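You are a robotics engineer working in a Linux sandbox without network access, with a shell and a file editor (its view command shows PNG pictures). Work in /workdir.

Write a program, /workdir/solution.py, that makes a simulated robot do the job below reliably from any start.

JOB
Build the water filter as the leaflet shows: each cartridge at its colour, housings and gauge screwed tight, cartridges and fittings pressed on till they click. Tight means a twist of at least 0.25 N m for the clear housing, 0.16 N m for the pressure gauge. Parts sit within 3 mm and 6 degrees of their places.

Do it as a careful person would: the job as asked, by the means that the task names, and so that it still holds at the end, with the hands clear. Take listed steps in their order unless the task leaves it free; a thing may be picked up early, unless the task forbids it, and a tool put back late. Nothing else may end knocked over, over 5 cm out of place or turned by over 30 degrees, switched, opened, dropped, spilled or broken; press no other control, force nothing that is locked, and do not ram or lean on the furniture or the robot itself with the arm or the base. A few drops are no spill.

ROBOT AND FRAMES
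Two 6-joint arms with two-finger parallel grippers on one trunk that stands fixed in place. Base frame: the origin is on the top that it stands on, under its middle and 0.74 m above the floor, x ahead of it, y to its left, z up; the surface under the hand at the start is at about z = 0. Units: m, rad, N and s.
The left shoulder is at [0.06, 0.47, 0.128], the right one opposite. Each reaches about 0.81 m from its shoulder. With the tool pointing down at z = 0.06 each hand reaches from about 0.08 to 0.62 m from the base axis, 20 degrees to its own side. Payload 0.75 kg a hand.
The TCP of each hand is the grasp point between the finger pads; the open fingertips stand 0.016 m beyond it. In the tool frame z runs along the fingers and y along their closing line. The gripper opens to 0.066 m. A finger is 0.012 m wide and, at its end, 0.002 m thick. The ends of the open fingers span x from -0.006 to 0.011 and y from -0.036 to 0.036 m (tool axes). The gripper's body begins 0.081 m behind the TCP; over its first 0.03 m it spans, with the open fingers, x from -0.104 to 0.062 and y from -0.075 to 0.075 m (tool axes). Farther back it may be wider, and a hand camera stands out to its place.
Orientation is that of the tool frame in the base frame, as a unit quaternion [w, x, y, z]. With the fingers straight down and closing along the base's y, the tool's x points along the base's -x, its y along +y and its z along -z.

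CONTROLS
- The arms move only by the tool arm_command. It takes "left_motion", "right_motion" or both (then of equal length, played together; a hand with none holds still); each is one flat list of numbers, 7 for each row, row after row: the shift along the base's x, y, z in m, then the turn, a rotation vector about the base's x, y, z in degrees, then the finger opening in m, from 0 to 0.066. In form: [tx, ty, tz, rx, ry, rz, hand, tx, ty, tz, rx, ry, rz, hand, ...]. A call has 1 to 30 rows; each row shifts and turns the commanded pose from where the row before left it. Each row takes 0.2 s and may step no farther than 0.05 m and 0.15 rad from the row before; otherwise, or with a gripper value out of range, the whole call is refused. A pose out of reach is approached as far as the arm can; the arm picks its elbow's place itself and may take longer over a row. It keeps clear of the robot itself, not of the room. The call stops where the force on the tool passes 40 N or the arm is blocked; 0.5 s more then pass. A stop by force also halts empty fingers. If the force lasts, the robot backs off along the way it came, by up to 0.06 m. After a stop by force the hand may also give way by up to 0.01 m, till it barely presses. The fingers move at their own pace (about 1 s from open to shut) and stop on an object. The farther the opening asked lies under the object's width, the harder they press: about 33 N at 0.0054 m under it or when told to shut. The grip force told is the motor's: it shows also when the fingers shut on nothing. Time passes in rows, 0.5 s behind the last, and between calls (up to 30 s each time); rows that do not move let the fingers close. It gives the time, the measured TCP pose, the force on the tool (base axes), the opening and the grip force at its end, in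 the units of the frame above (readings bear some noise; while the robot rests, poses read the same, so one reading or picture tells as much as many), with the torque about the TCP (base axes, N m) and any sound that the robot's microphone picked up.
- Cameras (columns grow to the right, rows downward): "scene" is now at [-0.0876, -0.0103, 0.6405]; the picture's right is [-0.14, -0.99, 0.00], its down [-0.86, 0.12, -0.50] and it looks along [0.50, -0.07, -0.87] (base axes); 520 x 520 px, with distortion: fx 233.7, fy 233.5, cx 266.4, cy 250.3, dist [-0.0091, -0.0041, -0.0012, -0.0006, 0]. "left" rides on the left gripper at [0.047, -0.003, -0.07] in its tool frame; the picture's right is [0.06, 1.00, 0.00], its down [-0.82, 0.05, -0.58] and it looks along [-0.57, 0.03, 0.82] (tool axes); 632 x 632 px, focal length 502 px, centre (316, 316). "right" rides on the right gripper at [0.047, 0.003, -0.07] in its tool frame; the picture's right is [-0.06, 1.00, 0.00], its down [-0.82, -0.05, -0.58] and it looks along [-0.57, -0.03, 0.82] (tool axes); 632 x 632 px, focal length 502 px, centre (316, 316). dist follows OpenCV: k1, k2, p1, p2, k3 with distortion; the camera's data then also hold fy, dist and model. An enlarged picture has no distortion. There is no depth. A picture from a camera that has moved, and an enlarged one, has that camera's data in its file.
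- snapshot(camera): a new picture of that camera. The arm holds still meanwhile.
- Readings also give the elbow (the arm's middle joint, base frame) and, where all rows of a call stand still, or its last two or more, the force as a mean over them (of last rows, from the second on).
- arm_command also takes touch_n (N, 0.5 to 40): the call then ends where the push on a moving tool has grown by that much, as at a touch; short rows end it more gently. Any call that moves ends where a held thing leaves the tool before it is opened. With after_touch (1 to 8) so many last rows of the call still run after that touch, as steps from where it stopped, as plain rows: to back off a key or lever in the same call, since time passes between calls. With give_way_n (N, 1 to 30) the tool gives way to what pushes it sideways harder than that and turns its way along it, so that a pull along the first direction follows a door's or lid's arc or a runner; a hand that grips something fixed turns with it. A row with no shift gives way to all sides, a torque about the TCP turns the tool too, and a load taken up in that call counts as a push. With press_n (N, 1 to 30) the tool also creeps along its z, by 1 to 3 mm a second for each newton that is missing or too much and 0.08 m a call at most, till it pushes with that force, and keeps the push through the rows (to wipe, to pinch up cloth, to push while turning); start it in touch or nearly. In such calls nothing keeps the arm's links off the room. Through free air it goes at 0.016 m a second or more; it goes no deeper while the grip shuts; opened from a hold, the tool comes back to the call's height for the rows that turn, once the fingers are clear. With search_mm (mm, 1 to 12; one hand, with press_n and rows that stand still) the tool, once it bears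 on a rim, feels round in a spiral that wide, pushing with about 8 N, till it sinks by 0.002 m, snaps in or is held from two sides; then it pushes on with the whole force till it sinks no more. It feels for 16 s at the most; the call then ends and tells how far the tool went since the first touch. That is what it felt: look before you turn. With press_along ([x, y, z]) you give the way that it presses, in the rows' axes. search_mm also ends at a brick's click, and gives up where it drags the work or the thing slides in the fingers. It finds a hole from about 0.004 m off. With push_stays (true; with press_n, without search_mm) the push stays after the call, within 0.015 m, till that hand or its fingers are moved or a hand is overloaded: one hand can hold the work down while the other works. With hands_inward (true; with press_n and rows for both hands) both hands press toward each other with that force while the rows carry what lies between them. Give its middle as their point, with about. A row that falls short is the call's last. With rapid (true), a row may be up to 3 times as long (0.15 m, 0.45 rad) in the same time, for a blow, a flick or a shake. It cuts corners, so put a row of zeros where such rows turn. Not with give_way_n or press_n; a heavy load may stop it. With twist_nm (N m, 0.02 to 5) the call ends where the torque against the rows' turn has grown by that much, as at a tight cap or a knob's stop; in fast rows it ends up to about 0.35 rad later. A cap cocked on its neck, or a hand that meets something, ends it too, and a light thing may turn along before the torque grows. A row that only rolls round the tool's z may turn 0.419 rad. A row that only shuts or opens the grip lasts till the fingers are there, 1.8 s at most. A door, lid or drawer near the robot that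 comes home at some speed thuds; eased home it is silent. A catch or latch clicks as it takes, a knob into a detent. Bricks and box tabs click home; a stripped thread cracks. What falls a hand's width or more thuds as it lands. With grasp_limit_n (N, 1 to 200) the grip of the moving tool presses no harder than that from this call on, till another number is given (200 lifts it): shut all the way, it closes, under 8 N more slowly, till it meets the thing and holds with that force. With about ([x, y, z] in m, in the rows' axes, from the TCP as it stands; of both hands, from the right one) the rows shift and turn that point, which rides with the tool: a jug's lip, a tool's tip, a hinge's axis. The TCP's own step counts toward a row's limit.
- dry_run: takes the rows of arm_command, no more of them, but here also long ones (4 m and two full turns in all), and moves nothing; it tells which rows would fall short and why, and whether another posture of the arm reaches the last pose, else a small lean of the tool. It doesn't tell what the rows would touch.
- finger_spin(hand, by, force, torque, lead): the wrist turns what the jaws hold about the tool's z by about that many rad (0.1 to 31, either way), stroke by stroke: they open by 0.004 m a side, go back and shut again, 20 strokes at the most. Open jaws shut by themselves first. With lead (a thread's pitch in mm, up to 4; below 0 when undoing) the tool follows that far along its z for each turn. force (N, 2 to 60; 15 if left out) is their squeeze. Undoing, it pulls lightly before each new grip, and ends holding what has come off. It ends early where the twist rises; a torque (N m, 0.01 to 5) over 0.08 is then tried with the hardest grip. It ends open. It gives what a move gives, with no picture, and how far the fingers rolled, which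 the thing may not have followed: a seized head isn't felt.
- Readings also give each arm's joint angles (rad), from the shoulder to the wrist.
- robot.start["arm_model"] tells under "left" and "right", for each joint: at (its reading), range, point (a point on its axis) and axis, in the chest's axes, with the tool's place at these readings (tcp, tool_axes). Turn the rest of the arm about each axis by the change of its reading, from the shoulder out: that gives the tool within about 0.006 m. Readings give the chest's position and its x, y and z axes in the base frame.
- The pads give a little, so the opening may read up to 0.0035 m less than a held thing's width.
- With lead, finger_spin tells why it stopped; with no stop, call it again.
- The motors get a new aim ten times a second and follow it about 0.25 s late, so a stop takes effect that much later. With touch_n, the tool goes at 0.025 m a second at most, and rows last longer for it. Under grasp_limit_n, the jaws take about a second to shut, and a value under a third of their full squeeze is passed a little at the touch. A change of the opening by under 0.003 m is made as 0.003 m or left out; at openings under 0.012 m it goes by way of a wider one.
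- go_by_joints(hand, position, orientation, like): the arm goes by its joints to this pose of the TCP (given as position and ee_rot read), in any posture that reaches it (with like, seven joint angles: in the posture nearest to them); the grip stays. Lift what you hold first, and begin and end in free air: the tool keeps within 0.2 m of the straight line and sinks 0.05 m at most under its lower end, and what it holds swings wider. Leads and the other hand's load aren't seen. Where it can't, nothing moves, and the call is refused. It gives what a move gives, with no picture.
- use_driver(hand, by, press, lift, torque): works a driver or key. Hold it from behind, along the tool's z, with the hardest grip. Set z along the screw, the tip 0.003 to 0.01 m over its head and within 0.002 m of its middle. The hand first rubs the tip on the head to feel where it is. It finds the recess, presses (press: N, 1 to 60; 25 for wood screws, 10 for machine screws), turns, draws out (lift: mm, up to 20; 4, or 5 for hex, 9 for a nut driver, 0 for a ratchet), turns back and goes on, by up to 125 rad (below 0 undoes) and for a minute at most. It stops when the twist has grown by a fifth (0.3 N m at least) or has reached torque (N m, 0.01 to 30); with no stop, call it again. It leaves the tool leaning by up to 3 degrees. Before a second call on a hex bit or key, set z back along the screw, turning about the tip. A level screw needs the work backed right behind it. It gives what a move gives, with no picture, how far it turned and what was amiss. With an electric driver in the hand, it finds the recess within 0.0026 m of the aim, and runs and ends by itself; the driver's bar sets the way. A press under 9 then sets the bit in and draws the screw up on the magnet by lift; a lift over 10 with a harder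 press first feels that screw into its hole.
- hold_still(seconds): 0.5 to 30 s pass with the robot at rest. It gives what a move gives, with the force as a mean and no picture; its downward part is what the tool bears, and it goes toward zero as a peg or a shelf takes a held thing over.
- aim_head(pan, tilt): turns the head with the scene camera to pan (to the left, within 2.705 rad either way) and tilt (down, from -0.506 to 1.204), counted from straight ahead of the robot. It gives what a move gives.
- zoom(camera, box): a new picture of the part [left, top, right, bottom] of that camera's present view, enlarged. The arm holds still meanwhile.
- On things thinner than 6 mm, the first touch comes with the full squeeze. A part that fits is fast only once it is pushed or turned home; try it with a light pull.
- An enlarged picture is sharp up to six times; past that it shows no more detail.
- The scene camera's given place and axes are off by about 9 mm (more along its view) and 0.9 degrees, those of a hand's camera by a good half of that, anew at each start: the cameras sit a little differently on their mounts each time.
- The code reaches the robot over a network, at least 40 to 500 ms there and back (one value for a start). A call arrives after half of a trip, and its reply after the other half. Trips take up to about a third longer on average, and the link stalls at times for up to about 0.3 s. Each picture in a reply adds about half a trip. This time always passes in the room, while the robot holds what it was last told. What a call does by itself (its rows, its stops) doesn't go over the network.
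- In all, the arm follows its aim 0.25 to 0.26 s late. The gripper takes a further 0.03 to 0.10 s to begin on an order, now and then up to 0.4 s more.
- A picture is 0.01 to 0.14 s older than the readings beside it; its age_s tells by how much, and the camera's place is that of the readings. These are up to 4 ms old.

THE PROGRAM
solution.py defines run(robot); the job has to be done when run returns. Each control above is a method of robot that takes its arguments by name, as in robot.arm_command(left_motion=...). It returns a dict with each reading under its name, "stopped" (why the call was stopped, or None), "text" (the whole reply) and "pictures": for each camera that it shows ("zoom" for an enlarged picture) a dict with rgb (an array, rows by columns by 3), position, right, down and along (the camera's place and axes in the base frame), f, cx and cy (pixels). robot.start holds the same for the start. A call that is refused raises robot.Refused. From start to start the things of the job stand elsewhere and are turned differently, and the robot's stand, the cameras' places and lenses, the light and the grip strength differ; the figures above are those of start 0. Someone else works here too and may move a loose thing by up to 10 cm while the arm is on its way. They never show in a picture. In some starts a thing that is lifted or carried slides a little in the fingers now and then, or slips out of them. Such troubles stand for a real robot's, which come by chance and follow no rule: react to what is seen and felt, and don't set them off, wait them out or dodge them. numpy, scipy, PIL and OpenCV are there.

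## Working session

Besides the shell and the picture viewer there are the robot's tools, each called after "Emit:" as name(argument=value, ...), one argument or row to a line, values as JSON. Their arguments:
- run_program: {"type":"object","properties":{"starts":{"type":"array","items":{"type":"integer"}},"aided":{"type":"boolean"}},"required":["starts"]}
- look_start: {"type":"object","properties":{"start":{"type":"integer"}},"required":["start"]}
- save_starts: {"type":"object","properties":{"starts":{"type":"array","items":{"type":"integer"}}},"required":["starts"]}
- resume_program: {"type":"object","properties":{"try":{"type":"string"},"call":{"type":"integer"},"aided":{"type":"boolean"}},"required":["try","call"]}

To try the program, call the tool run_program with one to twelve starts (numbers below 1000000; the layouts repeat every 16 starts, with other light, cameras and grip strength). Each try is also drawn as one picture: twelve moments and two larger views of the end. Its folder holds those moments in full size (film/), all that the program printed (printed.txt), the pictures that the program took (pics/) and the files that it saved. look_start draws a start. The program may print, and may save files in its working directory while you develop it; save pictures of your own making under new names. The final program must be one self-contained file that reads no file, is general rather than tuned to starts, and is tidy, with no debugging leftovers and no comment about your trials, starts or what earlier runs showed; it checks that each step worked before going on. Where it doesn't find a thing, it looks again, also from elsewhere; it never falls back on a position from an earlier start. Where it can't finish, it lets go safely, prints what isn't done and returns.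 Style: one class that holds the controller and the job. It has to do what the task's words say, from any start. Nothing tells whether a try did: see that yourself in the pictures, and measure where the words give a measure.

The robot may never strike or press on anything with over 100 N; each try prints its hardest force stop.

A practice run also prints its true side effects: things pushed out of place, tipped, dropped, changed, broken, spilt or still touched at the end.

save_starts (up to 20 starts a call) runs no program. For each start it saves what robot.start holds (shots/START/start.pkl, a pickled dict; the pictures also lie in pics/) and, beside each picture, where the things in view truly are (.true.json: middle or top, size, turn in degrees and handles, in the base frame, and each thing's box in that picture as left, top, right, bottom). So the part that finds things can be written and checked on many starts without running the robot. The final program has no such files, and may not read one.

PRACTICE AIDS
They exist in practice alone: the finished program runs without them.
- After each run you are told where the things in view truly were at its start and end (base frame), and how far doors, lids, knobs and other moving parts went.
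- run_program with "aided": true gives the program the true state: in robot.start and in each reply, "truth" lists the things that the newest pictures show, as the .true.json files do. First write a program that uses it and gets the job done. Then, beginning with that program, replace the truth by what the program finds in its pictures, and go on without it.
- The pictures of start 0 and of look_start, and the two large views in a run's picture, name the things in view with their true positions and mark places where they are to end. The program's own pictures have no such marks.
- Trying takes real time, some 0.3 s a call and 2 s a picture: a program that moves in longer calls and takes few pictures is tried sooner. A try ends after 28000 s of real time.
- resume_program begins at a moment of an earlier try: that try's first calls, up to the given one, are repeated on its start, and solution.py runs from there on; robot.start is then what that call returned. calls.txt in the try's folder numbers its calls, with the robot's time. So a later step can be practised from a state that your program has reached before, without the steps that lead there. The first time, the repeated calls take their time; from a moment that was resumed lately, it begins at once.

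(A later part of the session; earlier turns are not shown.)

```bash
cd /workdir; cat src/g_job.py; cat dev/harness.py; cat dev/ts.sh dev/calls.py
```

```text
    # ------------------------------------------------------------ handling

    def close_in(self, arm, start, goal):
        """Goes from start to goal in ever slower stages; gives the error that is left."""
        way = forward(arm, joint_path(arm, inverse(arm, start), [goal], 0.001))
        self.move(arm, way[len(way) // 8], way[-min(17, len(way) // 2)])
        self.move(arm, way[-5], step=0.006)
        return self.settle(arm, goal, aside=0.0015)

    def approach(self, arm, part, grasp, start):
        """Brings the open fingers round a part by sight; grasp and start are tool poses in the part's frame."""
        arm.opening = part.model.opening
        for _ in range(3):
            self.travel(arm, drawn_in(arm, part.T @ start))
            before = origin(part.T)
            self.locate(self.look(arm), part)
            if norm(origin(part.T) - before) < 0.008:
                break
        if norm(self.close_in(arm, drawn_in(arm, part.T @ start), part.T @ grasp)) > 0.005:
            self.move(arm, drawn_in(arm, part.T @ start))
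            raise Setback(f'the fingers did not get round the {part.kind}')

    def holds(self, arm):
        return -0.005 < self.width(arm) - arm.load.model.width < 0.004 and self.width(arm) > 0.003

    def check_grip(self, arm):
        if not self.holds(arm):
            raise Setback(f'the {arm.load.kind} is not in the fingers')

    def take(self, arm, part, grasp, standoff):
        self.approach(arm, part, grasp, backed(grasp, standoff))
        self.fingers(arm, 0)
        arm.load, arm.hold = part, inv(self.tool(arm)) @ part.T
        arm.hold[1, 3] += inv(grasp)[1, 3] - arm.hold[1, 3]
        self.check_grip(arm)
        self.withdraw(arm, self.tool(arm), 0)

    def carry(self, arm, target, height):
        """Brings the load to this height over the target and looks at it there; gives the view."""
        for _ in range(3):
            self.travel(arm, drawn_in(arm, shifted(target, height * Z) @ inv(arm.hold)))
            view, expected = self.look(arm), place(self.tool(arm) @ arm.hold, arm.load.model.skin)
            self.check_hold(arm, view)
            if norm(place(arm.load.T, arm.load.model.skin) - expected, axis=1).max() < 0.007:
                break
        return view

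    def lower(self, arm, target, height, **tolerances):
        """Lowers the load till its foot is at this height over the target; gives the error that is left."""
        goal = shifted(target, height * Z) @ inv(arm.hold)
        if self.tool(arm)[2, 3] > goal[2, 3] + 0.007:
            self.move(arm, shifted(goal, 0.004 * Z), step=0.006)
        return self.settle(arm, goal, **tolerances)

    def withdraw(self, arm, start, distance):
        """Lifts the load, or draws the empty hand back along its fingers, slowly till it has come free."""
        way = Z if arm.load else -start[:3, 2]
        for _ in range(4):
            self.move(arm, drawn_in(arm, shifted(start, 0.015 * way)), step=0.006)
            if (origin(self.tool(arm)) - origin(start)) @ way > 0.009:
                break
        if distance:
            self.move(arm, drawn_in(arm, shifted(start, distance * way)))

    def release(self, arm, standoff):
        part, grasp = arm.load, self.tool(arm)
        part.T, arm.load = grasp @ arm.hold, None
        self.fingers(arm, part.model.opening)
        self.withdraw(arm, grasp, standoff)

    def put_down(self, arm, target, standoff):
        part = arm.load
        self.carry(arm, target, HOVER)
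        self.lower(arm, target, 0.001, aside=0.004)
        self.release(arm, standoff)
        part.T = shifted(target, (part.T - target)[:3, 3] * [1, 1, 0])

    # ------------------------------------------------------------ mounting

    def mount(self, arm, seat, target, standoff):
        """Sets the load on its seat and lets go of it."""
        part, on_base = arm.load, inv(self.base) @ target
        for feel in ({}, {}, {'search_mm': 3}, {'search_mm': 5}):
            view = self.carry(arm, self.base @ on_base, seat.entry + HOVER + 0.022 * (seat.kind == 'ring'))
            if self.insert(arm, seat, self.base_in(view) @ on_base, feel):
                part.seat = seat
                self.release(arm, standoff)
                self.judge(arm, part)
                return
            self.withdraw(arm, self.tool(arm), 0)
        raise Setback(f'the {seat.kind} does not go onto its seat')

    def insert(self, arm, seat, target, feel):
        """Lowers the load onto its guide and presses it home unless it has a thread; tells whether it went on."""
        self.lower(arm, target, seat.entry + 0.003, aside=0.0008)
        self.check_grip(arm)
        if seat.kind == 'ring':
            self.lower(arm, target, seat.entry - 0.001, tries=1)
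            return True
        if seat.kind == 'housing':
            if self.lower(arm, target, seat.entry - 0.012, aside=0.003, upright=0.004, tries=2)[2] > 0.006:
                self.press(arm, 6, search_mm=6)
            self.lower(arm, target, 0.018, upright=0.002)
        self.press(arm, 5, **feel)
        if not self.clicked:
            self.check_hold(arm, self.look(arm))
            if (inv(target) @ arm.load.T)[2, 3] > min(seat.entry, 0.014) - 0.0025:
                return False
            if seat.kind not in THREADS:
                self.press(arm, PUSH)
        return True

    def judge(self, arm, part):
        """Looks at a part on its seat and notes whether it is finished."""
        part.fast |= self.clicked
        T = self.inspect(arm, part)
        if part.kind == 'ring':
            part.done = T[2, 3] < 0.002 and lean(T) < rad(4)
        else:
            part.done = part.fast and T[2, 3] < 0.004
        if part.done:
            part.T = spun(self.base @ part.seat.T, heading(T[:3, 0]))

    def stroke_ring(self, part):
        """Strokes a ring that hangs askew on its socket outward and down by its high side."""
        axis, opening = part.T[:3, 2], 0.048
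        arm, goal = self.plan_push(part, origin(self.base @ part.seat.T) + 0.007 * Z, opening,
                                   12 * np.cos(YAWS - heading(axis)) ** 2)
        out = goal[:3, 1] * -np.sign(goal[:3, 1] @ axis)
        touch = origin(part.T) + 0.0245 * (out - out @ axis * axis) + 0.006 * axis
        first = shifted(goal, touch + 0.003 * Z - place(goal, FINGERTIPS)[0] - (opening / 2 + 0.001) * out)
        self.reach_down(arm, first, opening)
        rim = shifted(goal, min(0.018, first[2, 3] - goal[2, 3] - 0.007) * Z + 0.001 * out)
        self.move(arm, shifted(first, -0.004 * Z), rim, step=0.003)
        self.settle(arm, goal, aside=0.002, upright=0.002, tries=3)
        self.withdraw(arm, goal, 0.06)
        self.judge(arm, part)

    def push_home(self, part):
        """Pushes a part down its seat with the fingertips."""
        arm, goal = self.plan_push(part, origin(part.T) + (part.model.skin[:, 2].max() + 0.002) * Z, 0.004)
        self.reach_down(arm, goal, 0.004)
        self.press(arm, PUSH)
        self.withdraw(arm, goal, 0.05)
        self.fingers(arm, part.model.opening)
        self.judge(arm, part)

    def reach_down(self, arm, goal, opening):
        start, arm.opening = drawn_in(arm, backed(goal, 0.04)), opening
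        self.travel(arm, start)
        self.close_in(arm, start, goal)

    def screw(self, part):
        """Turns a part down its thread till the twist asked for is reached."""
        thread = THREADS[part.kind]
        arm, grasp, start = self.plan_turning(part)
        self.approach(arm, part, grasp, start)
        for _ in range(3):
            reply = self.call('finger_spin', hand=arm.hand, by=22, force=30, torque=thread.torque, lead=thread.lead)
            self.forget_aim(arm)
            part.fast = 'torque asked for' in (reply['stopped'] or '')
            if reply['stopped']:
                break
        self.move(arm, part.T @ grasp)
        self.move(arm, drawn_in(arm, part.T @ start))
        self.judge(arm, part)

    # ------------------------------------------------------------ the job

    def advance(self, seat):
        """Does the next thing that the seat needs."""
        part = next((part for part in self.parts if part.seat is seat), None)
        self.clicked = False
        if part:
            self.park_all()
            (self.screw if part.kind in THREADS else self.stroke_ring if part.kind == 'ring' else self.push_home)(part)
            return
        self.survey()
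        plan = self.plan(seat)
        self.take(plan.arm, plan.part, plan.grasp, plan.standoff)
        if plan.seat:
            self.mount(plan.arm, seat, plan.target, plan.standoff)
        else:
            self.put_down(plan.arm, plan.target, plan.standoff)

    def filled(self, seat):
        return any(part.seat is seat and part.done for part in self.parts)

    def free_hands(self):
        """Sets down whatever a hand still holds."""
        for arm in self.arms:
            if arm.load and self.holds(arm):
                spots = spun(pose(self.free_spots(arm.load))[:, None], YAWS)
                costs = self.burdens(arm, arm.load, spots @ inv(arm.hold), arm.load.model.opening, np.full(len(spots), 0.06), HOVER)
                target = spots[np.unravel_index(costs.argmin(), costs.shape)]
                self.travel(arm, shifted(target, HOVER * Z) @ inv(arm.hold))
                self.lower(arm, target, 0.001, aside=0.004)
                self.release(arm, 0.06)
            elif arm.load:
                part = arm.load
                self.release(arm, 0.05)
                self.parts = self.others(part)

    def fill(self, seat):
        for _ in range(8):
            if self.filled(seat):
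                return True
            try:
                self.free_hands()
                self.advance(seat)
            except Setback as setback:
                print(f'{seat.kind}: {setback}')
        return self.filled(seat)

    def prepare(self):
        for arm in self.arms:
            self.move(arm, shifted(self.tool(arm), max(0.26 - self.tool(arm)[2, 3], 0) * Z), self.parking(arm))
            arm.parked = True
        self.find_base()
        self.detect([self.scene_view(box) for box in self.tiles])
        for arm in self.arms:
            self.calibrate(arm)
            self.park_all()
        self.parts = []

    def build(self):
        self.prepare()
        for seat in STEPS:
            if not self.fill(seat):
                print('not done:', seat.kind)
                break
        self.free_hands()
        self.park_all()


def run(robot):
    FilterBuilder(robot).build()


import pickle, time, traceback, os, copy
np.set_printoptions(precision=4, suppress=True, linewidth=150)
class Recorder:
    def __init__(s, robot): s._r = robot; s.log = []; s.start = robot.start; s.Refused = robot.Refused; s.log.append(('start', {}, s.pack(robot.start))); s.truth = robot.start.get('truth')
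    def pack(s, r):
        d = dict(r); d['pictures'] = {c: dict(p, rgb=cv2.imencode('.png', p['rgb'])[1]) for c, p in r.get('pictures', {}).items()}; return d
    def __getattr__(s, name):
        def f(**kw):
            try: r = getattr(s._r, name)(**kw)
            except s.Refused as e: s.log.append((name, kw, str(e))); raise
            s.log.append((name, kw, s.pack(r)))
            if r.get('pictures'): s.truth = r.get('truth')
            h = [l for l in r['text'].split('\n') if l.startswith(('heard', 'stopped', 'fingers rolled')) or 'first touch' in l or 'out of reach' in l]
            if h: LOG('   ', name[:4], '|'.join(x.replace('stopped in row', 'row').replace('tool went since the first touch', 'went')[:95] for x in h))
            return r
        return f
_TR = open('trace.txt', 'w'); _S = SimpleNamespace(rec=None, states={}, off=0)
def LOG(*a): print(len(_S.rec.log) - 1 + _S.off, *a, file=_TR, flush=True)
_NAME = {'gauge': 'pressure gauge', 'knob': 'blue knob', 'wheel': 'yellow month wheel', 'elbow': 'inlet elbow', 'ring': 'red seal ring', 'housing': 'clear housing', 'spout': 'swan neck spout'}
def mm(v): return '[' + ' '.join('%.1f' % (1000 * x) for x in v) + ']'
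def terr(b, part, T=None):
    T = part.T if T is None else T
    B = pose([min((.265, .315, .365), key=lambda x: abs(x - _S.B0[0, 3])), min((0, -.05), key=lambda y: abs(y - _S.B0[1, 3])), 0]); T = B @ inv(_S.B0) @ T
    c = place(T, np.array([{'elbow': .0075, 'spout': .0255}.get(part.kind, 0), 0, part.model.skin[:, 2].max() / 2 + .0003 * (part.kind == 'ring')]))[0]
    L = [t for t in _S.rec.truth or [] if t['name'] == _NAME.get(part.kind, part.kind)]
    if not L: return f'at{mm(c)} lean{np.degrees(lean(T)):.0f}'
    t = min(L, key=lambda t: norm(c - t['centre']))
    return f"err{mm(c - t['centre'])} lean{np.degrees(lean(T)):.0f}/{t.get('tilt')}" + ('' if part.model.round else f" dyaw{(np.degrees(heading(T[:3, 0])) - t['yaw'] + (180 if part.kind == 'spout' else 0)) % 360 - 180:.1f}")
def traced(name, fmt):
    f = getattr(FilterBuilder, name)
    def g(self, *a, **k):
        _S.q = []; r = f(self, *a, **k)
        try: LOG(' ', name, fmt(self, r, *a, **k), *['q%.2f' % q for q in _S.q[-1:]])
        except Exception as e: LOG(name, 'fmt failed', repr(e))
        return r
    setattr(FilterBuilder, name, g)
def _q(f):
    def g(*a, **k): r = f(*a, **k); _S.q.append(r[1]); return r
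    return g
_S.q = []; search = _q(search); fit = _q(fit); _S.events = []
traced('locate', lambda b, r, v, p: terr(b, p))
traced('check_hold', lambda b, r, a, v: terr(b, a.load) + f' w{b.width(a):.4f}')
traced('base_in', lambda b, r, v: mm(origin(r) - origin(_S.B0)))
traced('find_base', lambda b, r: setattr(_S, 'B0', b.base) or '')
traced('inspect', lambda b, r, a, p: f'rel{mm(origin(r))} ' + terr(b, p) + ('' if p.model.round else f' yaw{np.degrees(heading(r[:3, 0])):.1f}'))
traced('settle', lambda b, r, *a, **k: mm(r))
traced('plan', lambda b, p, s: f"{p.arm.hand} {s.kind} at {p.part.T[:2, 3].round(3)} tilt{np.degrees(np.pi - lean(p.grasp)):.0f} c{p.cost:.1f} {'seat' if p.seat else 'relay'}")
traced('calibrate', lambda b, r, a: f'{a.hand} {np.degrees(a.errors[0]).round(1)} {mm(a.errors[1, :3])} {mm(a.errors[2, :3])}')
traced('survey', lambda b, r: f'missing {b.missing()}')
def _dump(self):
    d = {k: v for k, v in self.__dict__.items() if k not in ('robot', 'reading', 'parts', 'arms')}
    d['parts'] = [dict(vars(p), model=None, seat=None if p.seat is None else [s is p.seat for s in STEPS].index(True)) for p in self.parts]
    d['arms'] = [SimpleNamespace(**dict(vars(a), load=None if a.load is None else [p is a.load for p in self.parts].index(True))) for a in self.arms]
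    d['B0'] = _S.B0
    return pickle.dumps(d)
def _evented(name):
    f = getattr(FilterBuilder, name)
    def g(self, *a):
        part = [i for i, p in enumerate(self.parts) for x in a if x is p]
        _S.events.append((name, len(_S.rec.log) - 1 + 2 * (name == 'inspect'), part[0] if part else None, _dump(self)))
        return f(self, *a)
    setattr(FilterBuilder, name, g)
for _n in ('locate', 'check_hold', 'inspect', 'base_in'): _evented(_n)
_adv = FilterBuilder.advance
def _advance(self, seat):
    _S.states[len(_S.rec.log) - 1 + _S.off] = _dump(self)
    LOG('==', seat.kind, 't%.0f cpu%.0f' % (self.reading['t'], time.process_time()))
    try: _adv(self, seat)
    except Setback as e: LOG('SETBACK', e); raise
FilterBuilder.advance = _advance
if 'RESUME' in globals():
    def _prepare(self):
        d = pickle.loads(pickle.load(open(f'/workdir/runs/{RESUME[0]}/states.pkl', 'rb'))[RESUME[1]]); _S.off = RESUME[1]
        d['parts'] = [SimpleNamespace(**dict(p, model=PARTS[p['kind']], seat=None if p['seat'] is None else STEPS[p['seat']])) for p in d['parts']]
        self.__dict__.update(d); _S.B0 = d['B0']
    FilterBuilder.prepare = _prepare
_run = run
def run(robot):
    _S.rec = rec = Recorder(robot); t = time.process_time()
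    try: _run(rec)
    except Exception: print(traceback.format_exc()[-700:])
    finally: pickle.dump(rec.log, open('log.pkl', 'wb')); pickle.dump(_S.states, open('states.pkl', 'wb')); pickle.dump(_S.events, open('events.pkl', 'wb')); print('cpu %.0f' % (time.process_time() - t))
#!/bin/bash
# compact trace: ts.sh run [from] [to]
awk -v a=${2:-0} -v b=${3:-99999} '$1>=a && $1<=b' runs/$1/trace.txt | sed -E 's/^[0-9]+ +(settle|base_in|locate|check_hold|inspect|arm_|fing|survey|plan)/\1/; s/\|row 5[^|]*//; s/the (left|right) went: /went/; s/check_hold/hold/; s/settle /s/; s/base_in /B/; s/locate /loc /; s/survey missing \[\].*//; s/lean/L/; s/arm_ //; s/fing fingers //; s/stopped: the twist at the wrist rose to the torque asked for/TIGHT/; s/heard: //; s/ cpu[0-9]+//; s/ err/ /; s/ seat$//' | tr '\n' ' ' | sed -E 's/([0-9]+ == )/\n\1/g; s/  +/ /g'; echo
from lib import *
run,a,b=sys.argv[1],int(sys.argv[2]),int(sys.argv[3]);L=load(run)
for i in range(a,min(b+1,len(L))):
    n,kw,r=L[i]
    if isinstance(r,str): print(i,n,r[:200]);continue
    h=next((k[:-7] for k in kw if k.endswith('_motion')),kw.get('hand'))
    if not h: print(i,n);continue
    m=np.reshape(kw.get(h+'_motion',[0]*7),(-1,7));T=readpose(r,h)
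    print(i,h[0],len(m),(1e3*m[:,:3].sum(0)).round(1),m[:,3:6].sum(0).round(1),'g%.0f'%(1e3*m[-1,6]),'->',(1e3*origin(T)).round(1),'tilt%.0f'%np.degrees(np.pi-lean(T)),'F',np.round(r[h+'_ft_force']),'w%.1f'%(1e3*r[h+'_grip_width']),{k:v for k,v in kw.items() if not k.endswith('_motion')} or '',(r['stopped'] or '')[:70])
```

```bash
cd /workdir; ls runs | tail -20; dev/ts.sh 032_start9 | tail -12; cat dev/t38.py; cat dev/lib.py
```

```text
029_start1
029_start2
029_start3
029_start4
030_start1
031_start0
031_start3
031_start5
032_start0
032_start13
032_start3
032_start5
032_start6
032_start9
033_start0
033_start13
033_start22
033_start27
033_start5
033_start9
678 == housing t1532 plan left housing at [ 0.144 -0.135] tilt16 c1.6 loc [1.5 -0.4 -0.6] L0/0 q0.60 s[-0.9 0.2 -0.7] hold [-0.4 0.7 -4.3] L2/1 w0.0524 q0.44 B[0.0 3.8 -0.2] q0.76 s[-0.2 0.3 -0.1] s[-0.2 0.7 1.1] s[0.0 -0.1 -1.2] hold [-0.4 1.2 -3.9] L2/0 w0.0524 q0.44 B[0.3 3.1 -0.5] q0.73 inspect rel[0.4 -0.8 7.8] [1.0 -0.3 -0.2] L0/0 q0.54 
714 == housing t1593 loc [-0.3 1.5 -0.1] L0/0 q0.57 s[-0.6 -0.3 -0.1] rolled: 7.767 rolled: 2.758 rolled: 5.376|TIGHT B[-0.5 3.6 -0.4] q0.77 inspect rel[0.0 -0.3 0.3] [0.9 0.1 0.3] L0/0 q0.61 
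728 == housing t1803 plan right housing at [ 0.102 -0.327] tilt0 c0.0 loc [0.6 -1.2 0.4] L0/0 q0.73 s[-0.6 -0.5 -0.4] hold [1.3 0.9 1.4] L1/1 w0.0537 q0.63 B[1.0 1.9 0.6] q0.89 s[-1.2 0.2 -1.6] s[-0.5 0.0 0.8] s[-0.0 -0.7 0.4] hold [0.6 -0.3 0.3] L0/0 w0.0537 q0.59 B[-0.2 0.8 0.7] q0.74 inspect rel[-0.1 -0.0 7.9] [2.5 0.3 -0.1] L0/0 q0.57 
767 == housing t1865 loc [1.0 -0.2 0.4] L0/0 q0.63 s[-0.6 0.0 1.0] rolled: 9.46 rolled: 6.632|TIGHT B[0.0 1.4 0.6] q0.74 inspect rel[-0.7 -0.6 -1.1] [1.9 -0.2 -1.1] L0/0 q0.66 
780 == spout t1999 plan right spout at [ 0.596 -0.168] tilt16 c6.3 relay loc [1.5 0.7 0.7] L0/0 dyaw-1.7 q0.62 s[-0.8 -0.4 0.3] hold [-0.0 -2.0 3.2] L2/2 dyaw-0.3 w0.0079 q0.56 s[-0.7 -0.7 1.6] 
808 == spout t2060 plan left spout at [0.516 0.099] tilt16 c6.4 relay 834 SETBACK the spout is not where it was 
834 == spout t2121 plan left spout at [0.511 0.099] tilt16 c5.9 relay 860 SETBACK the spout is not where it was 
860 == spout t2184 plan left spout at [0.515 0.101] tilt16 c5.5 relay 886 SETBACK the spout is not where it was 
886 == spout t2246 plan left spout at [0.515 0.099] tilt16 c6.4 relay 912 SETBACK the spout is not where it was 
912 == spout t2307 plan left spout at [0.515 0.099] tilt16 c6.4 relay 938 SETBACK the spout is not where it was 
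938 == spout t2369 plan left spout at [0.517 0.099] tilt16 c6.4 relay 964 SETBACK the spout is not where it was 
964 == spout t2431 plan left spout at [0.514 0.099] tilt16 c6.4 relay 990 SETBACK the spout is not where it was 
from lib import *
for run in sys.argv[1:]:
  st={}
  for i,(name,kw,r) in enumerate(load(run)):
    if isinstance(r,str): continue
    if name=='finger_spin':
        h=kw['hand'];arm=SimpleNamespace(side=-1 if h=='left' else 1);arm.stand=pose([.06,-.47*arm.side,.128])
        ex=[l for l in r['text'].split('\n') if not re.match(r'(left|right|t |t:|chest|head)',l) and l.strip()]
        A,B=readpose(st,h),readpose(r,h)
        print(run,i,h,kw['torque'],'dt%.0f'%(r['t']-st['t']),'p',origin(A).round(3),'d',(1e3*(origin(B)-origin(A))).round(1),'q0',np.degrees(inverse(arm,A)).round(0),'q1',np.degrees(inverse(arm,B)).round(0),'st %.3f %.3f'%(stretch(arm,A),stretch(arm,B)),'F',r[h+'_ft_force'],'w',r[h+'_grip_width'],'|'.join(ex)[:110])
    st.update(r)
import sys,glob,pickle,time,re;sys.path.insert(0,'/workdir/dev')
exec(''.join(open(f).read() for f in sorted(glob.glob('/workdir/src/*.py'))))
from PIL import Image
np.set_printoptions(precision=4,suppress=True,linewidth=170)
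def unpack(r):
    if isinstance(r,str): return r
    d=dict(r);d['pictures']={c:dict(p,rgb=cv2.imdecode(p['rgb'],1)) for c,p in r['pictures'].items()};return d
def load(run): return pickle.load(open(glob.glob(f'/workdir/runs/{run}/log.pkl')[0],'rb'))
def readpose(d,h): return pose(d[h+'_position'],Rotation.from_quat(np.roll(d[h+'_ee_rot'],-1)).as_matrix())
def shots(run):
    st={};out=[]
    for i,(name,kw,r) in enumerate(load(run)):
        if isinstance(r,str): continue
        st.update(r)
        if name in('snapshot','zoom'):
            p=list(unpack(r)['pictures'].values())[0];h=kw['camera']
            out.append(SimpleNamespace(i=i,name=name,h=h,pic=p,truth=r.get('truth'),st=dict(st),read=readpose(st,h) if h!='scene' else None))
    return out
def dots(im,px,col=(255,0,255),k=1,r=1):
    for u in px: cv2.circle(im,tuple(((u+.5)*k).clip(-9999,9999).astype(int).tolist()),r,col,-1)
def draw(im,view,m,T,col=(255,0,255),others=None,k=1,r=1): dots(im,project(view,place(T,edges_of(view,m,T,others)[0])),col,k,r)
def sheet(ims,cols,size,f='/workdir/dev/a.png'):
    ims=[cv2.resize(i,(size,size),interpolation=cv2.INTER_AREA) for i in ims];ims+=[ims[0]*0]*(-len(ims)%cols)
    Image.fromarray(np.vstack([np.hstack(ims[i:i+cols]) for i in range(0,len(ims),cols)])).save(f)
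def label(im,t): cv2.putText(im,t,(4,22),0,.75,(255,255,0),2);return im
def attach(P,shape):
    d=np.stack([abs(gap_to_shape(P,shape[j:j+1])) for j in range(len(shape))],1);j=d.argmin(1);s=shape[j]
    ax=s[:,3:6]-s[:,:3];t=((P-s[:,:3])*ax).sum(1)/(ax*ax).sum(1);u=P-s[:,:3]-t[:,None]*ax;r=norm(u,axis=1)
    return j,t,u/r[:,None],(s[:,8]>0)&(abs(r-s[:,8])<1e-4),d.min(1)<1e-4
def rebuild(at,shape):
    j,t,u,bore,on=at;s=shape[j];r=np.where(bore,s[:,8],s[:,6]+t*(s[:,7]-s[:,6]))
    return s[:,:3]+t[:,None]*(s[:,3:6]-s[:,:3])+r[:,None]*u

about_z=lambda a:about(Z,a)
wrap=lambda a:(a+np.pi)%(2*np.pi)-np.pi
def plot(series,w=750,h=190,grid_=.5):
    im=np.full((h,w,3),255,'u1');lo=min(np.min(s) for s,_ in series)-.05;hi=max(np.max(s) for s,_ in series)+.05
    Y_=lambda v:((hi-np.asarray(v))/(hi-lo)*(h-1)).astype(int)
    for g in np.arange(np.ceil(lo/grid_)*grid_,hi,grid_): cv2.line(im,(0,int(Y_(g))),(w,int(Y_(g))),(215,215,215),1)
    for s,c in series:
        P=np.c_[np.linspace(3,w-3,len(s)).astype(int),Y_(s)];cv2.polylines(im,[P.astype('i4')],False,c,1,cv2.LINE_AA)
        for p in P: cv2.circle(im,tuple(p.tolist()),1,c,-1)
    cv2.rectangle(im,(0,0),(w-1,h-1),(0,0,0),1);return im
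```

```bash
cd /workdir/dev; python t38.py 2>&1 | tail -40; ls ../runs/032_start9; cat t24.py t35.py
```

```text
calls.txt
events.pkl
film
film.png
log.pkl
pics
printed.txt
solution.py
states.pkl
trace.txt
from lib import *
def builder(run,i):
    St=pickle.load(open(f'/workdir/runs/{run}/states.pkl','rb'));k=max(k for k in St if k<i)
    b=FilterBuilder.__new__(FilterBuilder);d=pickle.loads(St[k])
    d['parts']=[SimpleNamespace(**dict(p,model=PARTS[p['kind']],seat=None if p['seat'] is None else STEPS[p['seat']])) for p in d['parts']]
    b.__dict__.update(d);return b
def handview(b,s):
    b.reading=s.st;arm=b.arms[s.h=='right'];b.wait=lambda *a,**k:None;b.call=lambda *a,**k:{'pictures':{s.h:s.pic}}
    return arm,b.look(arm)
def frameB(b): return pose([min((.265,.315,.365),key=lambda x:abs(x-b.base[0,3])),min((0,-.05),key=lambda y:abs(y-b.base[1,3])),0])
if __name__=='__main__':
  ims=[];m=PARTS['ring']
  for run in('018_start2','018_start4','018_start7'):
    for s in shots(run):
        if s.h=='scene' or not .004<s.st[s.h+'_grip_width']<.0068: continue
        R=[t for t in s.truth if 'ring' in t['name'] and 'rest' not in t['name'] and t['centre'][2]>.06]
        if not R: continue
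        b=builder(run,s.i);arm,v=handview(b,s);tool=b.tool(arm)
        c=place(b.base@inv(frameB(b)),np.array(R[0]['centre']))[0];side=np.sign(place(inv(tool),c)[0,1])
        T0=pose(place(tool,np.array([0,side*.0254,.012]))[0]-.003*Z)
        fr=pose(place(tool,np.array([0,0,.012]))[0],tool[:3,:3])
        t=time.time();T,q=search(v,m,T0,[.004,.001,.005,.0,.12,.0],fr)
        T=refine(v,m,T,[.002,.001,.002,.03,.05,0.03],fr,widths=(8,5,3,2))
        e=misfit(v,match(v,m,T,2),T);H=inv(tool)@T
        print(run,s.i,s.h,'%.2f'%q,'%.2f'%edge_score(v,edges_of(v,m,T),T,1),'n',len(e),'res %.2f'%np.median(abs(e)),'err',(1e3*(place(T,.003*Z)[0]-c)).round(1),'lean %.1f'%np.degrees(lean(T)),R[0]['tilt'],'hold',(1e3*place(H,.003*Z)[0]).round(1),np.degrees(H[:2,2]).round(1),'%.1fs'%(time.time()-t))
        im=s.pic['rgb'].copy();draw(im,v,m,T,(0,255,255));ims.append(im[:400,:400] if side<0 else im[:400,232:])
  sheet(ims[:9],3,450)
from t24 import *
NAME={'gauge': 'pressure gauge', 'knob': 'blue knob', 'wheel': 'yellow month wheel', 'elbow': 'inlet elbow', 'ring': 'red seal ring', 'housing': 'clear housing', 'spout': 'swan neck spout'}
def truepose(b,s,kind,near=None):
    m=PARTS[kind];L=[t for t in s.truth if t['name']==NAME.get(kind,kind)]
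    if not L: return None,None
    F=b.base@inv(frameB(b));t=L[0] if near is None else min(L,key=lambda t:norm(place(F,np.array(t['centre']))[0]-near))
    T=spun(pose(np.array(t['centre'])),rad(t['yaw']+(180 if kind=='elbow' else 0)))@pose(-np.array([{'elbow': .0075, 'spout': .0255}.get(kind, 0),0,m.skin[:,2].max()/2]))
    return F@T,t
def crop(im,v,T,m,k=3,half=110):
    c=project(v,place(T,m.skin.mean(0)))[0];x,y=(c.clip(half,632-half)-half).astype(int);return x,y
def tile(s,v,m,fits,half=130,k=2):
    x,y=crop(None,v,fits[0][0],m,half=half);im=cv2.resize(s.pic['rgb'],None,fx=k,fy=k,interpolation=cv2.INTER_CUBIC)
    im=(255*(im/255.)**.7).astype('u1')
    for T,col in fits: draw(im,v,m,T,col,k=k)
    return im[k*y:k*(y+2*half),k*x:k*(x+2*half)].copy()
def events(run,word,kind):
    out=[];cur=None
    for l in open(f'/workdir/runs/{run}/trace.txt'):
        w=l.split()
        if w[1]=='==': cur=l
        if w[1]==word and cur and kind in cur: out.append(int(w[0]))
    return out
if __name__=='__main__':
  kind=sys.argv[1];ims=[]
  for run in sys.argv[2:]:
    S={s.i:s for s in shots(run)}
    for word in('locate','check_hold','inspect'):
        for i in events(run,word,kind)[:1]:
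            s=S[i];b=builder(run,i);arm,v=handview(b,s);T,t=truepose(b,s,kind)
            T2=refine(v,PARTS[kind],T,[.002,.002,.0005,.01,.01,.02],widths=(8,5,3,2))
            ims.append(label(tile(s,v,PARTS[kind],[(T2,(255,0,255))]),f'{i} {score(v,PARTS[kind],T2[None])[0]:.2f} {edge_score(v,edges_of(v,PARTS[kind],T2),T2,1):.2f}'))
  sheet(ims,3,520)
```

```bash
cd /workdir/dev; python t38.py 032_start9 032_start0 031_start0 031_start3 031_start5 2>&1 | tail -40; ../dev/ts.sh 032_start9 2>/dev/null | head -0; cd ..; dev/ts.sh 032_start9 600 680; dev/ts.sh 032_start0 | tail -14 | cut -c1-700
```

```text
032_start9 91 left 0.2 dt59 p [0.333 0.101 0.074] d [ -0.8  -2.2 -13.1] q0 [56. 24. 87. -6. 69. -1.] q1 [  56.   25.   87.   -6.   68. -148.] st 0.479 0.478 F [0.5, -1.5, -0.4] w 0.066 fingers rolled: 15.184|strokes: 6
032_start9 92 left 0.2 dt35 p [0.332 0.099 0.061] d [-1.5  0.7 -3.3] q0 [  56.   25.   87.   -6.   68. -148.] q1 [56. 25. 88. -7. 67.  9.] st 0.478 0.476 F [0.3, 0.4, 0.1] w 0.0585 fingers rolled: 3.508|strokes: 4|stopped: the twist at the wrist rose to the torque asked for
032_start9 640 right 0.31 dt62 p [ 0.383 -0.049  0.167] d [  0.2   1.5 -24.3] q0 [52. 37. 46.  2. 96. -1.] q1 [ 52.  38.  49.   2.  93. 148.] st 0.579 0.573 F [0.1, -0.9, -1.8] w 0.066 fingers rolled: 4.206|strokes: 5
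032_start9 641 right 0.31 dt65 p [ 0.383 -0.047  0.143] d [  2.   -0.9 -33.4] q0 [ 52.  38.  49.   2.  93. 148.] q1 [ 52.  38.  55.   2.  87. 175.] st 0.573 0.562 F [0.2, 0.3, 0.8] w 0.066 fingers rolled: 2.443|strokes: 4
032_start9 642 right 0.31 dt26 p [ 0.385 -0.048  0.109] d [-1.5 -0.4 -0.2] q0 [ 52.  38.  55.   2.  87. 175.] q1 [ 52.  39.  55.   2.  87. 155.] st 0.562 0.563 F [3.3, 3.6, 3.6] w 0.0522 fingers rolled: 0.262|strokes: 3|stopped: the arm has no room for the strokes
032_start9 654 right 0.31 dt57 p [ 0.384 -0.049  0.165] d [ -0.3   0.1 -30.9] q0 [52. 37. 46.  2. 96. -1.] q1 [ 52.  39.  49.   2.  93. 175.] st 0.579 0.574 F [-0.1, 1.4, -2.1] w 0.0522 fingers rolled: 3.211|strokes: 5|stopped: the arm has no room for the strokes
032_start9 673 right 0.31 dt60 p [ 0.384 -0.048  0.161] d [ -0.1   0.1 -33.6] q0 [52. 38. 46.  2. 96. -1.] q1 [ 52.  38.  52.   2.  90. 175.] st 0.579 0.568 F [2.7, 4.3, 1.2] w 0.066 fingers rolled: 3.91|strokes: 5
032_start9 674 right 0.31 dt33 p [ 0.384 -0.048  0.128] d [ -1.3  -1.4 -15.7] q0 [ 52.  38.  52.   2.  90. 175.] q1 [52. 37. 56.  1. 86. 54.] st 0.568 0.559 F [0.1, -0.3, -1.5] w 0.066 fingers rolled: 1.937|strokes: 3|stopped: the twist at the wrist rose to the torque asked for
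032_start9 722 left 0.31 dt60 p [0.389 0.032 0.16 ] d [ -1.4  -3.  -14.6] q0 [ 55.  44.  35.  -6. 100.  -0.] q1 [  55.   45.   36.   -6.  100. -146.] st 0.593 0.592 F [-2.0, 2.1, -1.9] w 0.0654 fingers rolled: 7.767|strokes: 8
032_start9 723 left 0.31 dt67 p [0.388 0.029 0.145] d [  2.6   4.4 -14.1] q0 [  55.   45.   36.   -6.  100. -146.] q1 [  55.   44.   40.   -6.   96. -155.] st 0.592 0.587 F [1.8, -2.3, -0.6] w 0.066 fingers rolled: 2.758|strokes: 4
032_start9 724 left 0.31 dt61 p [0.39  0.033 0.131] d [  3.6   0.9 -14.3] q0 [  55.   44.   40.   -6.   96. -155.] q1 [ 55.  45.  41.  -6.  95. -95.] st 0.587 0.585 F [-2.1, 5.3, -1.5] w 0.0655 fingers rolled: 5.376|strokes: 4|stopped: the twist at the wrist rose to the torque asked for
032_start9 775 right 0.31 dt61 p [ 0.382 -0.13   0.169] d [ -1.6   1.5 -10.1] q0 [46. 22. 71.  2. 86. -1.] q1 [ 46.  21.  74.   3.  83. 147.] st 0.524 0.517 F [-1.5, -1.3, 1.3] w 0.066 fingers rolled: 9.46|strokes: 5
032_start9 776 right 0.31 dt55 p [ 0.381 -0.128  0.159] d [ 2.6 -0.1 -0.4] q0 [ 46.  21.  74.   3.  83. 147.] q1 [46. 21. 74.  2. 83. -2.] st 0.517 0.518 F [1.7, 0.8, 0.9] w 0.0657 fingers rolled: 6.632|strokes: 5|stopped: the twist at the wrist rose to the torque asked for
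032_start0 96 left 0.2 dt65 p [0.325 0.097 0.074] d [-1.   0.1 -4.4] q0 [54. 23. 88.  1. 67.  1.] q1 [  54.   23.   89.    1.   67. -147.] st 0.474 0.473 F [-0.1, 0.3, 0.2] w 0.0586 fingers rolled: 18.326|strokes: 7
032_start0 97 left 0.2 dt22 p [0.324 0.097 0.069] d [ 0.8 -1.   0.2] q0 [  54.   23.   89.    1.   67. -147.] q1 [54. 23. 89.  1. 67. 12.] st 0.473 0.474 F [-0.8, 1.4, -0.1] w 0.0586 fingers rolled: 0.122|strokes: 2|stopped: the twist at the wrist rose to the torque asked for
032_start0 595 right 0.31 dt60 p [ 0.381 -0.042  0.166] d [  7.6  -3.1 -20.9] q0 [55. 38. 45. -4. 95.  0.] q1 [ 53.  39.  47.  -3.  93. 175.] st 0.579 0.576 F [3.6, 5.3, 0.4] w 0.0659 fingers rolled: 5.794|strokes: 5
032_start0 596 right 0.31 dt61 p [ 0.389 -0.045  0.145] d [ -1.5   0.5 -30.5] q0 [ 53.  39.  47.  -3.  93. 175.] q1 [ 54.  38.  54.  -3.  86. 175.] st 0.576 0.564 F [0.9, 0.7, 0.2] w 0.0659 fingers rolled: 2.827|strokes: 4
032_start0 597 right 0.31 dt63 p [ 0.387 -0.044  0.114] d [1.3 0.7 9.2] q0 [ 54.  38.  54.  -3.  86. 175.] q1 [ 54.  39.  51.  -3.  89. 175.] st 0.564 0.569 F [3.1, 4.2, 1.4] w 0.0659 fingers rolled: 2.234|strokes: 4
032_start0 611 right 0.31 dt68 p [ 0.382 -0.041  0.161] d [  0.4  -2.8 -35. ] q0 [55. 38. 46. -4. 94.  1.] q1 [ 54.  37.  54.  -4.  87. 148.] st 0.578 0.565 F [0.4, 1.4, -0.1] w 0.0659 fingers rolled: 6.248|strokes: 5
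032_start0 612 right 0.31 dt48 p [ 0.383 -0.044  0.126] d [  3.2   0.5 -15.7] q0 [ 54.  37.  54.  -4.  87. 148.] q1 [54. 38. 54. -4. 86. 68.] st 0.565 0.563 F [0.7, 0.1, 0.6] w 0.0656 fingers rolled: 1.414|strokes: 3|stopped: the twist at the wrist rose to the torque asked for
032_start0 678 left 0.31 dt61 p [0.381 0.027 0.173] d [ -1.5  -2.9 -46.2] q0 [54. 42. 36.  1. 99.  1.] q1 [  54.   43.   43.    1.   94. -175.] st 0.592 0.583 F [3.6, -5.2, 1.2] w 0.0656 fingers rolled: 2.67|strokes: 7
032_start0 679 left 0.31 dt26 p [0.379 0.024 0.126] d [-0.7  4.7 12.2] q0 [  54.   43.   43.    1.   94. -175.] q1 [  54.   42.   43.    0.   95. -169.] st 0.583 0.584 F [-2.8, 3.8, 0.2] w 0.0522 fingers rolled: 0.052|strokes: 3|stopped: the arm has no room for the strokes
032_start0 692 left 0.31 dt60 p [0.382 0.027 0.171] d [ -2.6  -1.9 -65.2] q0 [ 54.  43.  34.   1. 101.   1.] q1 [  54.   43.   47.    0.   90. -175.] st 0.594 0.577 F [1.2, -1.7, 0.1] w 0.0659 fingers rolled: 2.635|strokes: 4
032_start0 693 left 0.31 dt52 p [0.379 0.025 0.106] d [ 7.7  2.9 -5.9] q0 [  54.   43.   47.    0.   90. -175.] q1 [  54.   44.   47.   -0.   89. -175.] st 0.577 0.576 F [4.6, -3.7, -1.7] w 0.0518 fingers rolled: 0.052|strokes: 3|stopped: the arm has no room for the strokes
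031_start0 94 left 0.2 dt59 p [0.322 0.096 0.068] d [  1.   2. -11.] q0 [54. 23. 89.  1. 66.  1.] q1 [  54.   24.   89.    2.   66. -147.] st 0.472 0.471 F [-1.2, 2.1, -0.8] w 0.0659 fingers rolled: 15.184|strokes: 6
031_start0 95 left 0.2 dt34 p [0.323 0.098 0.057] d [ 0.3 -1.2 -3. ] q0 [  54.   24.   89.    2.   66. -147.] q1 [54. 24. 90.  2. 64.  8.] st 0.471 0.469 F [0.3, 0.3, 0.1] w 0.0586 fingers rolled: 3.508|strokes: 4|stopped: the twist at the wrist rose to the torque asked for
031_start3 107 left 0.2 dt65 p [0.278 0.154 0.067] d [-0.7  0.3 -8.2] q0 [ 56.  12. 106.  -1.  62.   2.] q1 [  56.   13.  106.   -2.   61. -145.] st 0.409 0.409 F [0.7, -1.7, 0.5] w 0.0583 fingers rolled: 18.326|strokes: 7
031_start3 108 left 0.2 dt23 p [0.278 0.154 0.059] d [-0.1 -0.5 -0.4] q0 [  56.   13.  106.   -2.   61. -145.] q1 [ 56.  13. 107.  -2.  61.  55.] st 0.409 0.408 F [-0.3, 0.8, -0.2] w 0.0587 fingers rolled: 0.471|strokes: 2|stopped: the twist at the wrist rose to the torque asked for
031_start5 102 left 0.2 dt65 p [0.274 0.1   0.07 ] d [-1.7  1.6 -8.8] q0 [58. 18. 96.  4. 65.  4.] q1 [  59.   19.   96.    3.   65. -142.] st 0.447 0.446 F [-0.4, 0.0, -1.3] w 0.0585 fingers rolled: 18.326|strokes: 7
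031_start5 103 left 0.2 dt22 p [0.272 0.102 0.061] d [-0.1  0.4 -2.1] q0 [  59.   19.   96.    3.   65. -142.] q1 [59. 19. 97.  3. 64. 18.] st 0.446 0.445 F [-0.7, -0.6, -0.3] w 0.0585 fingers rolled: 0.14|strokes: 2|stopped: the twist at the wrist rose to the torque asked for
s[0.9 0.4 1.9] hold [0.2 -0.2 1.0] L0/0 w0.0522 q0.47 hold [0.8 1.3 0.9] L0/0 w0.0522 q0.50 B[1.2 1.9 -0.0] q0.83 s[0.4 0.8 0.0] s[0.6 -0.6 -0.3] s[-0.3 -0.5 -1.5] hold [0.2 0.5 -0.5] L0/0 w0.0522 q0.45 B[0.3 0.9 0.6] q0.74 inspect rel[0.2 -0.1 8.1] [1.3 1.2 0.1] L0/0 q0.55 
632 == housing t1148 loc [0.8 0.6 0.7] L0/0 q0.58 s[-0.6 0.8 -0.7] rolled: 4.206 rolled: 2.443 rolled: 0.262|stopped: the arm has no room for the strokes B[0.7 0.4 0.9] q0.67 inspect rel[-0.0 0.4 4.4] [1.3 1.7 0.4] L0/0 q0.59 
646 == housing t1324 loc [0.8 0.5 1.4] L0/0 q0.60 s[0.7 0.9 0.8] rolled: 3.211|stopped: the arm has no room for the strokes B[0.5 0.1 1.1] q0.69 inspect rel[0.3 0.5 2.7] [1.5 1.7 -0.3] L0/0 q0.40 
658 == housing t1404 right hand out of reach, approached as far as the arm can: row 17 (row 17: the arm is stretched 661 SETBACK the right arm stopped: out of reach 
661 == housing t1415 loc [1.3 1.2 -0.2] L0/0 q0.64 s[0.3 0.5 -0.2] rolled: 3.91 rolled: 1.937|TIGHT B[1.1 1.7 0.7] q0.64 inspect rel[-0.1 -0.6 1.0] [1.2 0.8 1.0] L0/0 q0.64 
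678 == housing t1532 
431 == black cartridge t887 s[0.6 0.7 -0.6] snap B[-2.9 2.0 0.4] q0.76 inspect rel[0.1 0.1 -0.4] [1.1 2.2 -0.4] L0/0 q0.60 
443 == green cartridge t913 plan left green cartridge at [0.442 0.185] tilt0 c3.0 relay loc [1.6 1.3 1.0] L0/0 q0.77 s[0.1 -0.3 1.1] hold [1.0 -0.2 0.7] L0/0 w0.0346 q0.87 s[0.4 -0.6 -0.2] 
465 == green cartridge t964 plan right green cartridge at [ 0.18 -0.001] tilt0 c0.0 loc [-2.9 -1.2 0.9] L0/0 q0.73 s[0.4 -0.5 0.7] hold [-0.9 2.0 -1.0] L1/1 w0.0346 q0.70 B[-1.6 2.0 -0.4] q0.91 s[-0.2 0.0 1.1] hold [-2.9 0.6 1.2] L1/2 w0.0346 q0.64 hold [-1.9 1.0 1.3] L0/2 w0.0346 q0.65 B[-1.6 2.0 -0.5] q0.92 s[-1.5 0.2 -0.2] hold [-1.7 0.3 1.0] L1/3 w0.0346 q0.66 hold [-2.8 0.1 0.8] L0/3 w0.0346 q0.64 B[-1.8 1.8 -0.3] q0.91 s[0.5 0.1 -0.2] went[-0.002, -0.0021, -0.006] hold [-1.4 1.9 -0.9] L2/2 w0.0346 q0.73 snap B[-1.6 2.0 0.2] q0.89 inspect rel[0.1 0.0 0.5] [0.4 2.3 0.5] L0/0 q0.74 
526 == housing t1080 plan right housing at [ 0.225 -0.279] tilt16 c1.0 loc [1.1 -0.3 1.1] L0/0 q0.51 s[0.1 0.3 0.2] hold [-2.2 1.7 0.6] L2/2 w0.0538 q0.40 B[-3.1 2.4 0.2] q0.84 s[0.4 0.2 -0.0] s[-0.4 -0.1 1.3] s[-1.1 0.6 -0.0] hold [-2.6 1.2 0.2] L1/1 w0.0538 q0.40 hold [-2.4 1.1 -0.2] L1/1 w0.0538 q0.37 B[-3.1 2.8 0.0] q0.81 s[-0.8 0.9 -0.2] s[0.6 -1.5 1.6] s[0.0 0.4 -0.7] hold [-2.3 1.4 0.4] L0/0 w0.0538 q0.42 B[-3.6 1.0 0.8] q0.76 inspect rel[0.5 0.9 6.4] [-2.1 1.9 -1.6] L0/0 q0.59 
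581 == housing t1178 loc [-1.9 1.4 -0.4] L0/0 q0.54 s[-0.6 -0.4 0.9] rolled: 5.794 rolled: 2.827 rolled: 2.234 B[-3.3 1.5 0.6] q0.76 inspect rel[0.8 0.8 3.2] [-2.0 1.6 -0.8] L0/0 q0.54 
601 == housing t1397 loc [-1.7 2.2 -0.1] L0/0 q0.64 s[0.5 -0.7 0.4] rolled: 6.248 rolled: 1.414|TIGHT B[-3.0 1.7 0.4] q0.71 inspect rel[-0.5 -0.4 0.4] [-3.1 0.7 0.4] L0/0 q0.65 
616 == housing t1539 plan right housing at [ 0.37 -0.318] tilt0 c4.0 relay loc [2.2 1.2 0.3] L0/0 q0.72 s[0.0 0.2 0.8] hold [-3.0 -0.6 1.0] L2/2 w0.0538 q0.69 s[-0.6 -2.1 0.9] 
637 == housing t1585 plan left housing at [ 0.179 -0.002] tilt16 c1.0 loc [0.6 1.4 1.6] L0/0 q0.57 s[-0.1 0.5 0.2] hold [0.8 1.6 2.5] L2/1 w0.0538 q0.51 B[-0.7 1.0 0.8] q0.76 s[-0.6 0.1 1.4] s[0.2 -1.2 -1.0] s[0.5 0.2 1.7] hold [0.6 2.6 1.7] L0/0 w0.0538 q0.40 B[-1.0 2.3 1.6] q0.76 inspect rel[-0.0 0.1 8.4] [-2.8 1.2 0.4] L0/0 q0.49 
670 == housing t1646 loc [0.8 1.3 1.5] L0/0 q0.59 s[-0.3 -0.6 -0.5] rolled: 2.67 rolled: 0.052|stopped: the arm has no room for the strokes B[-0.5 1.0 1.3] q0.80 inspect rel[0.8 -0.4 6.4] [-2.1 0.8 0.4] L0/0 q0.59 
683 == housing t1758 loc [1.3 1.1 1.9] L0/0 q0.52 s[-0.1 0.0 -0.5] rolled: 2.635 rolled: 0.052|stopped: the arm has no room for the strokes row 17 (left hand): the arm was blocked (hand on something outside); the commanded pose is now 694 SETBACK the left arm stopped: stopped in row 17 (left hand): the arm was blocked (hand on something outside); the commanded pose is now the measured one 
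694 == housing t1893 row 2 (left hand): the force on the tool passed its limit at 40 N (the readings are from after 696 SETBACK the left arm stopped: stopped in row 2 (left hand): the force on the tool passed its limit at 40 N (the readings are from after the stop); the commanded pose is now the measured one 
696 == housing t1896 701 SETBACK the housing is not where it was 
701 == housing t1911 survey missing ['housing'] q-0.21 plan right housing at [ 0.502 -0.242] tilt0 c4.0 relay loc [1.2 3.7 0.2] L0/0 q0.76 s[-0.9 -1.0 0.5] hold [-3.2 -1.4 1.8] L1/1 w0.0538 q0.62 s[1.7 2.2 1.0] 
797 == housing t2113 survey missing ['housing'] q-0.20 plan left housing at [0.182 0.002] tilt16 c1.0 loc [0.5 0.9 1.6] L0/0 q0.59 s[-0.2 0.1 -0.2] hold [-0.9 2.4 3.2] L21/20 w0.0538 q0.44 886 SETBACK the left arm has no clear way s[2.9 -0.6 2.5] 
```

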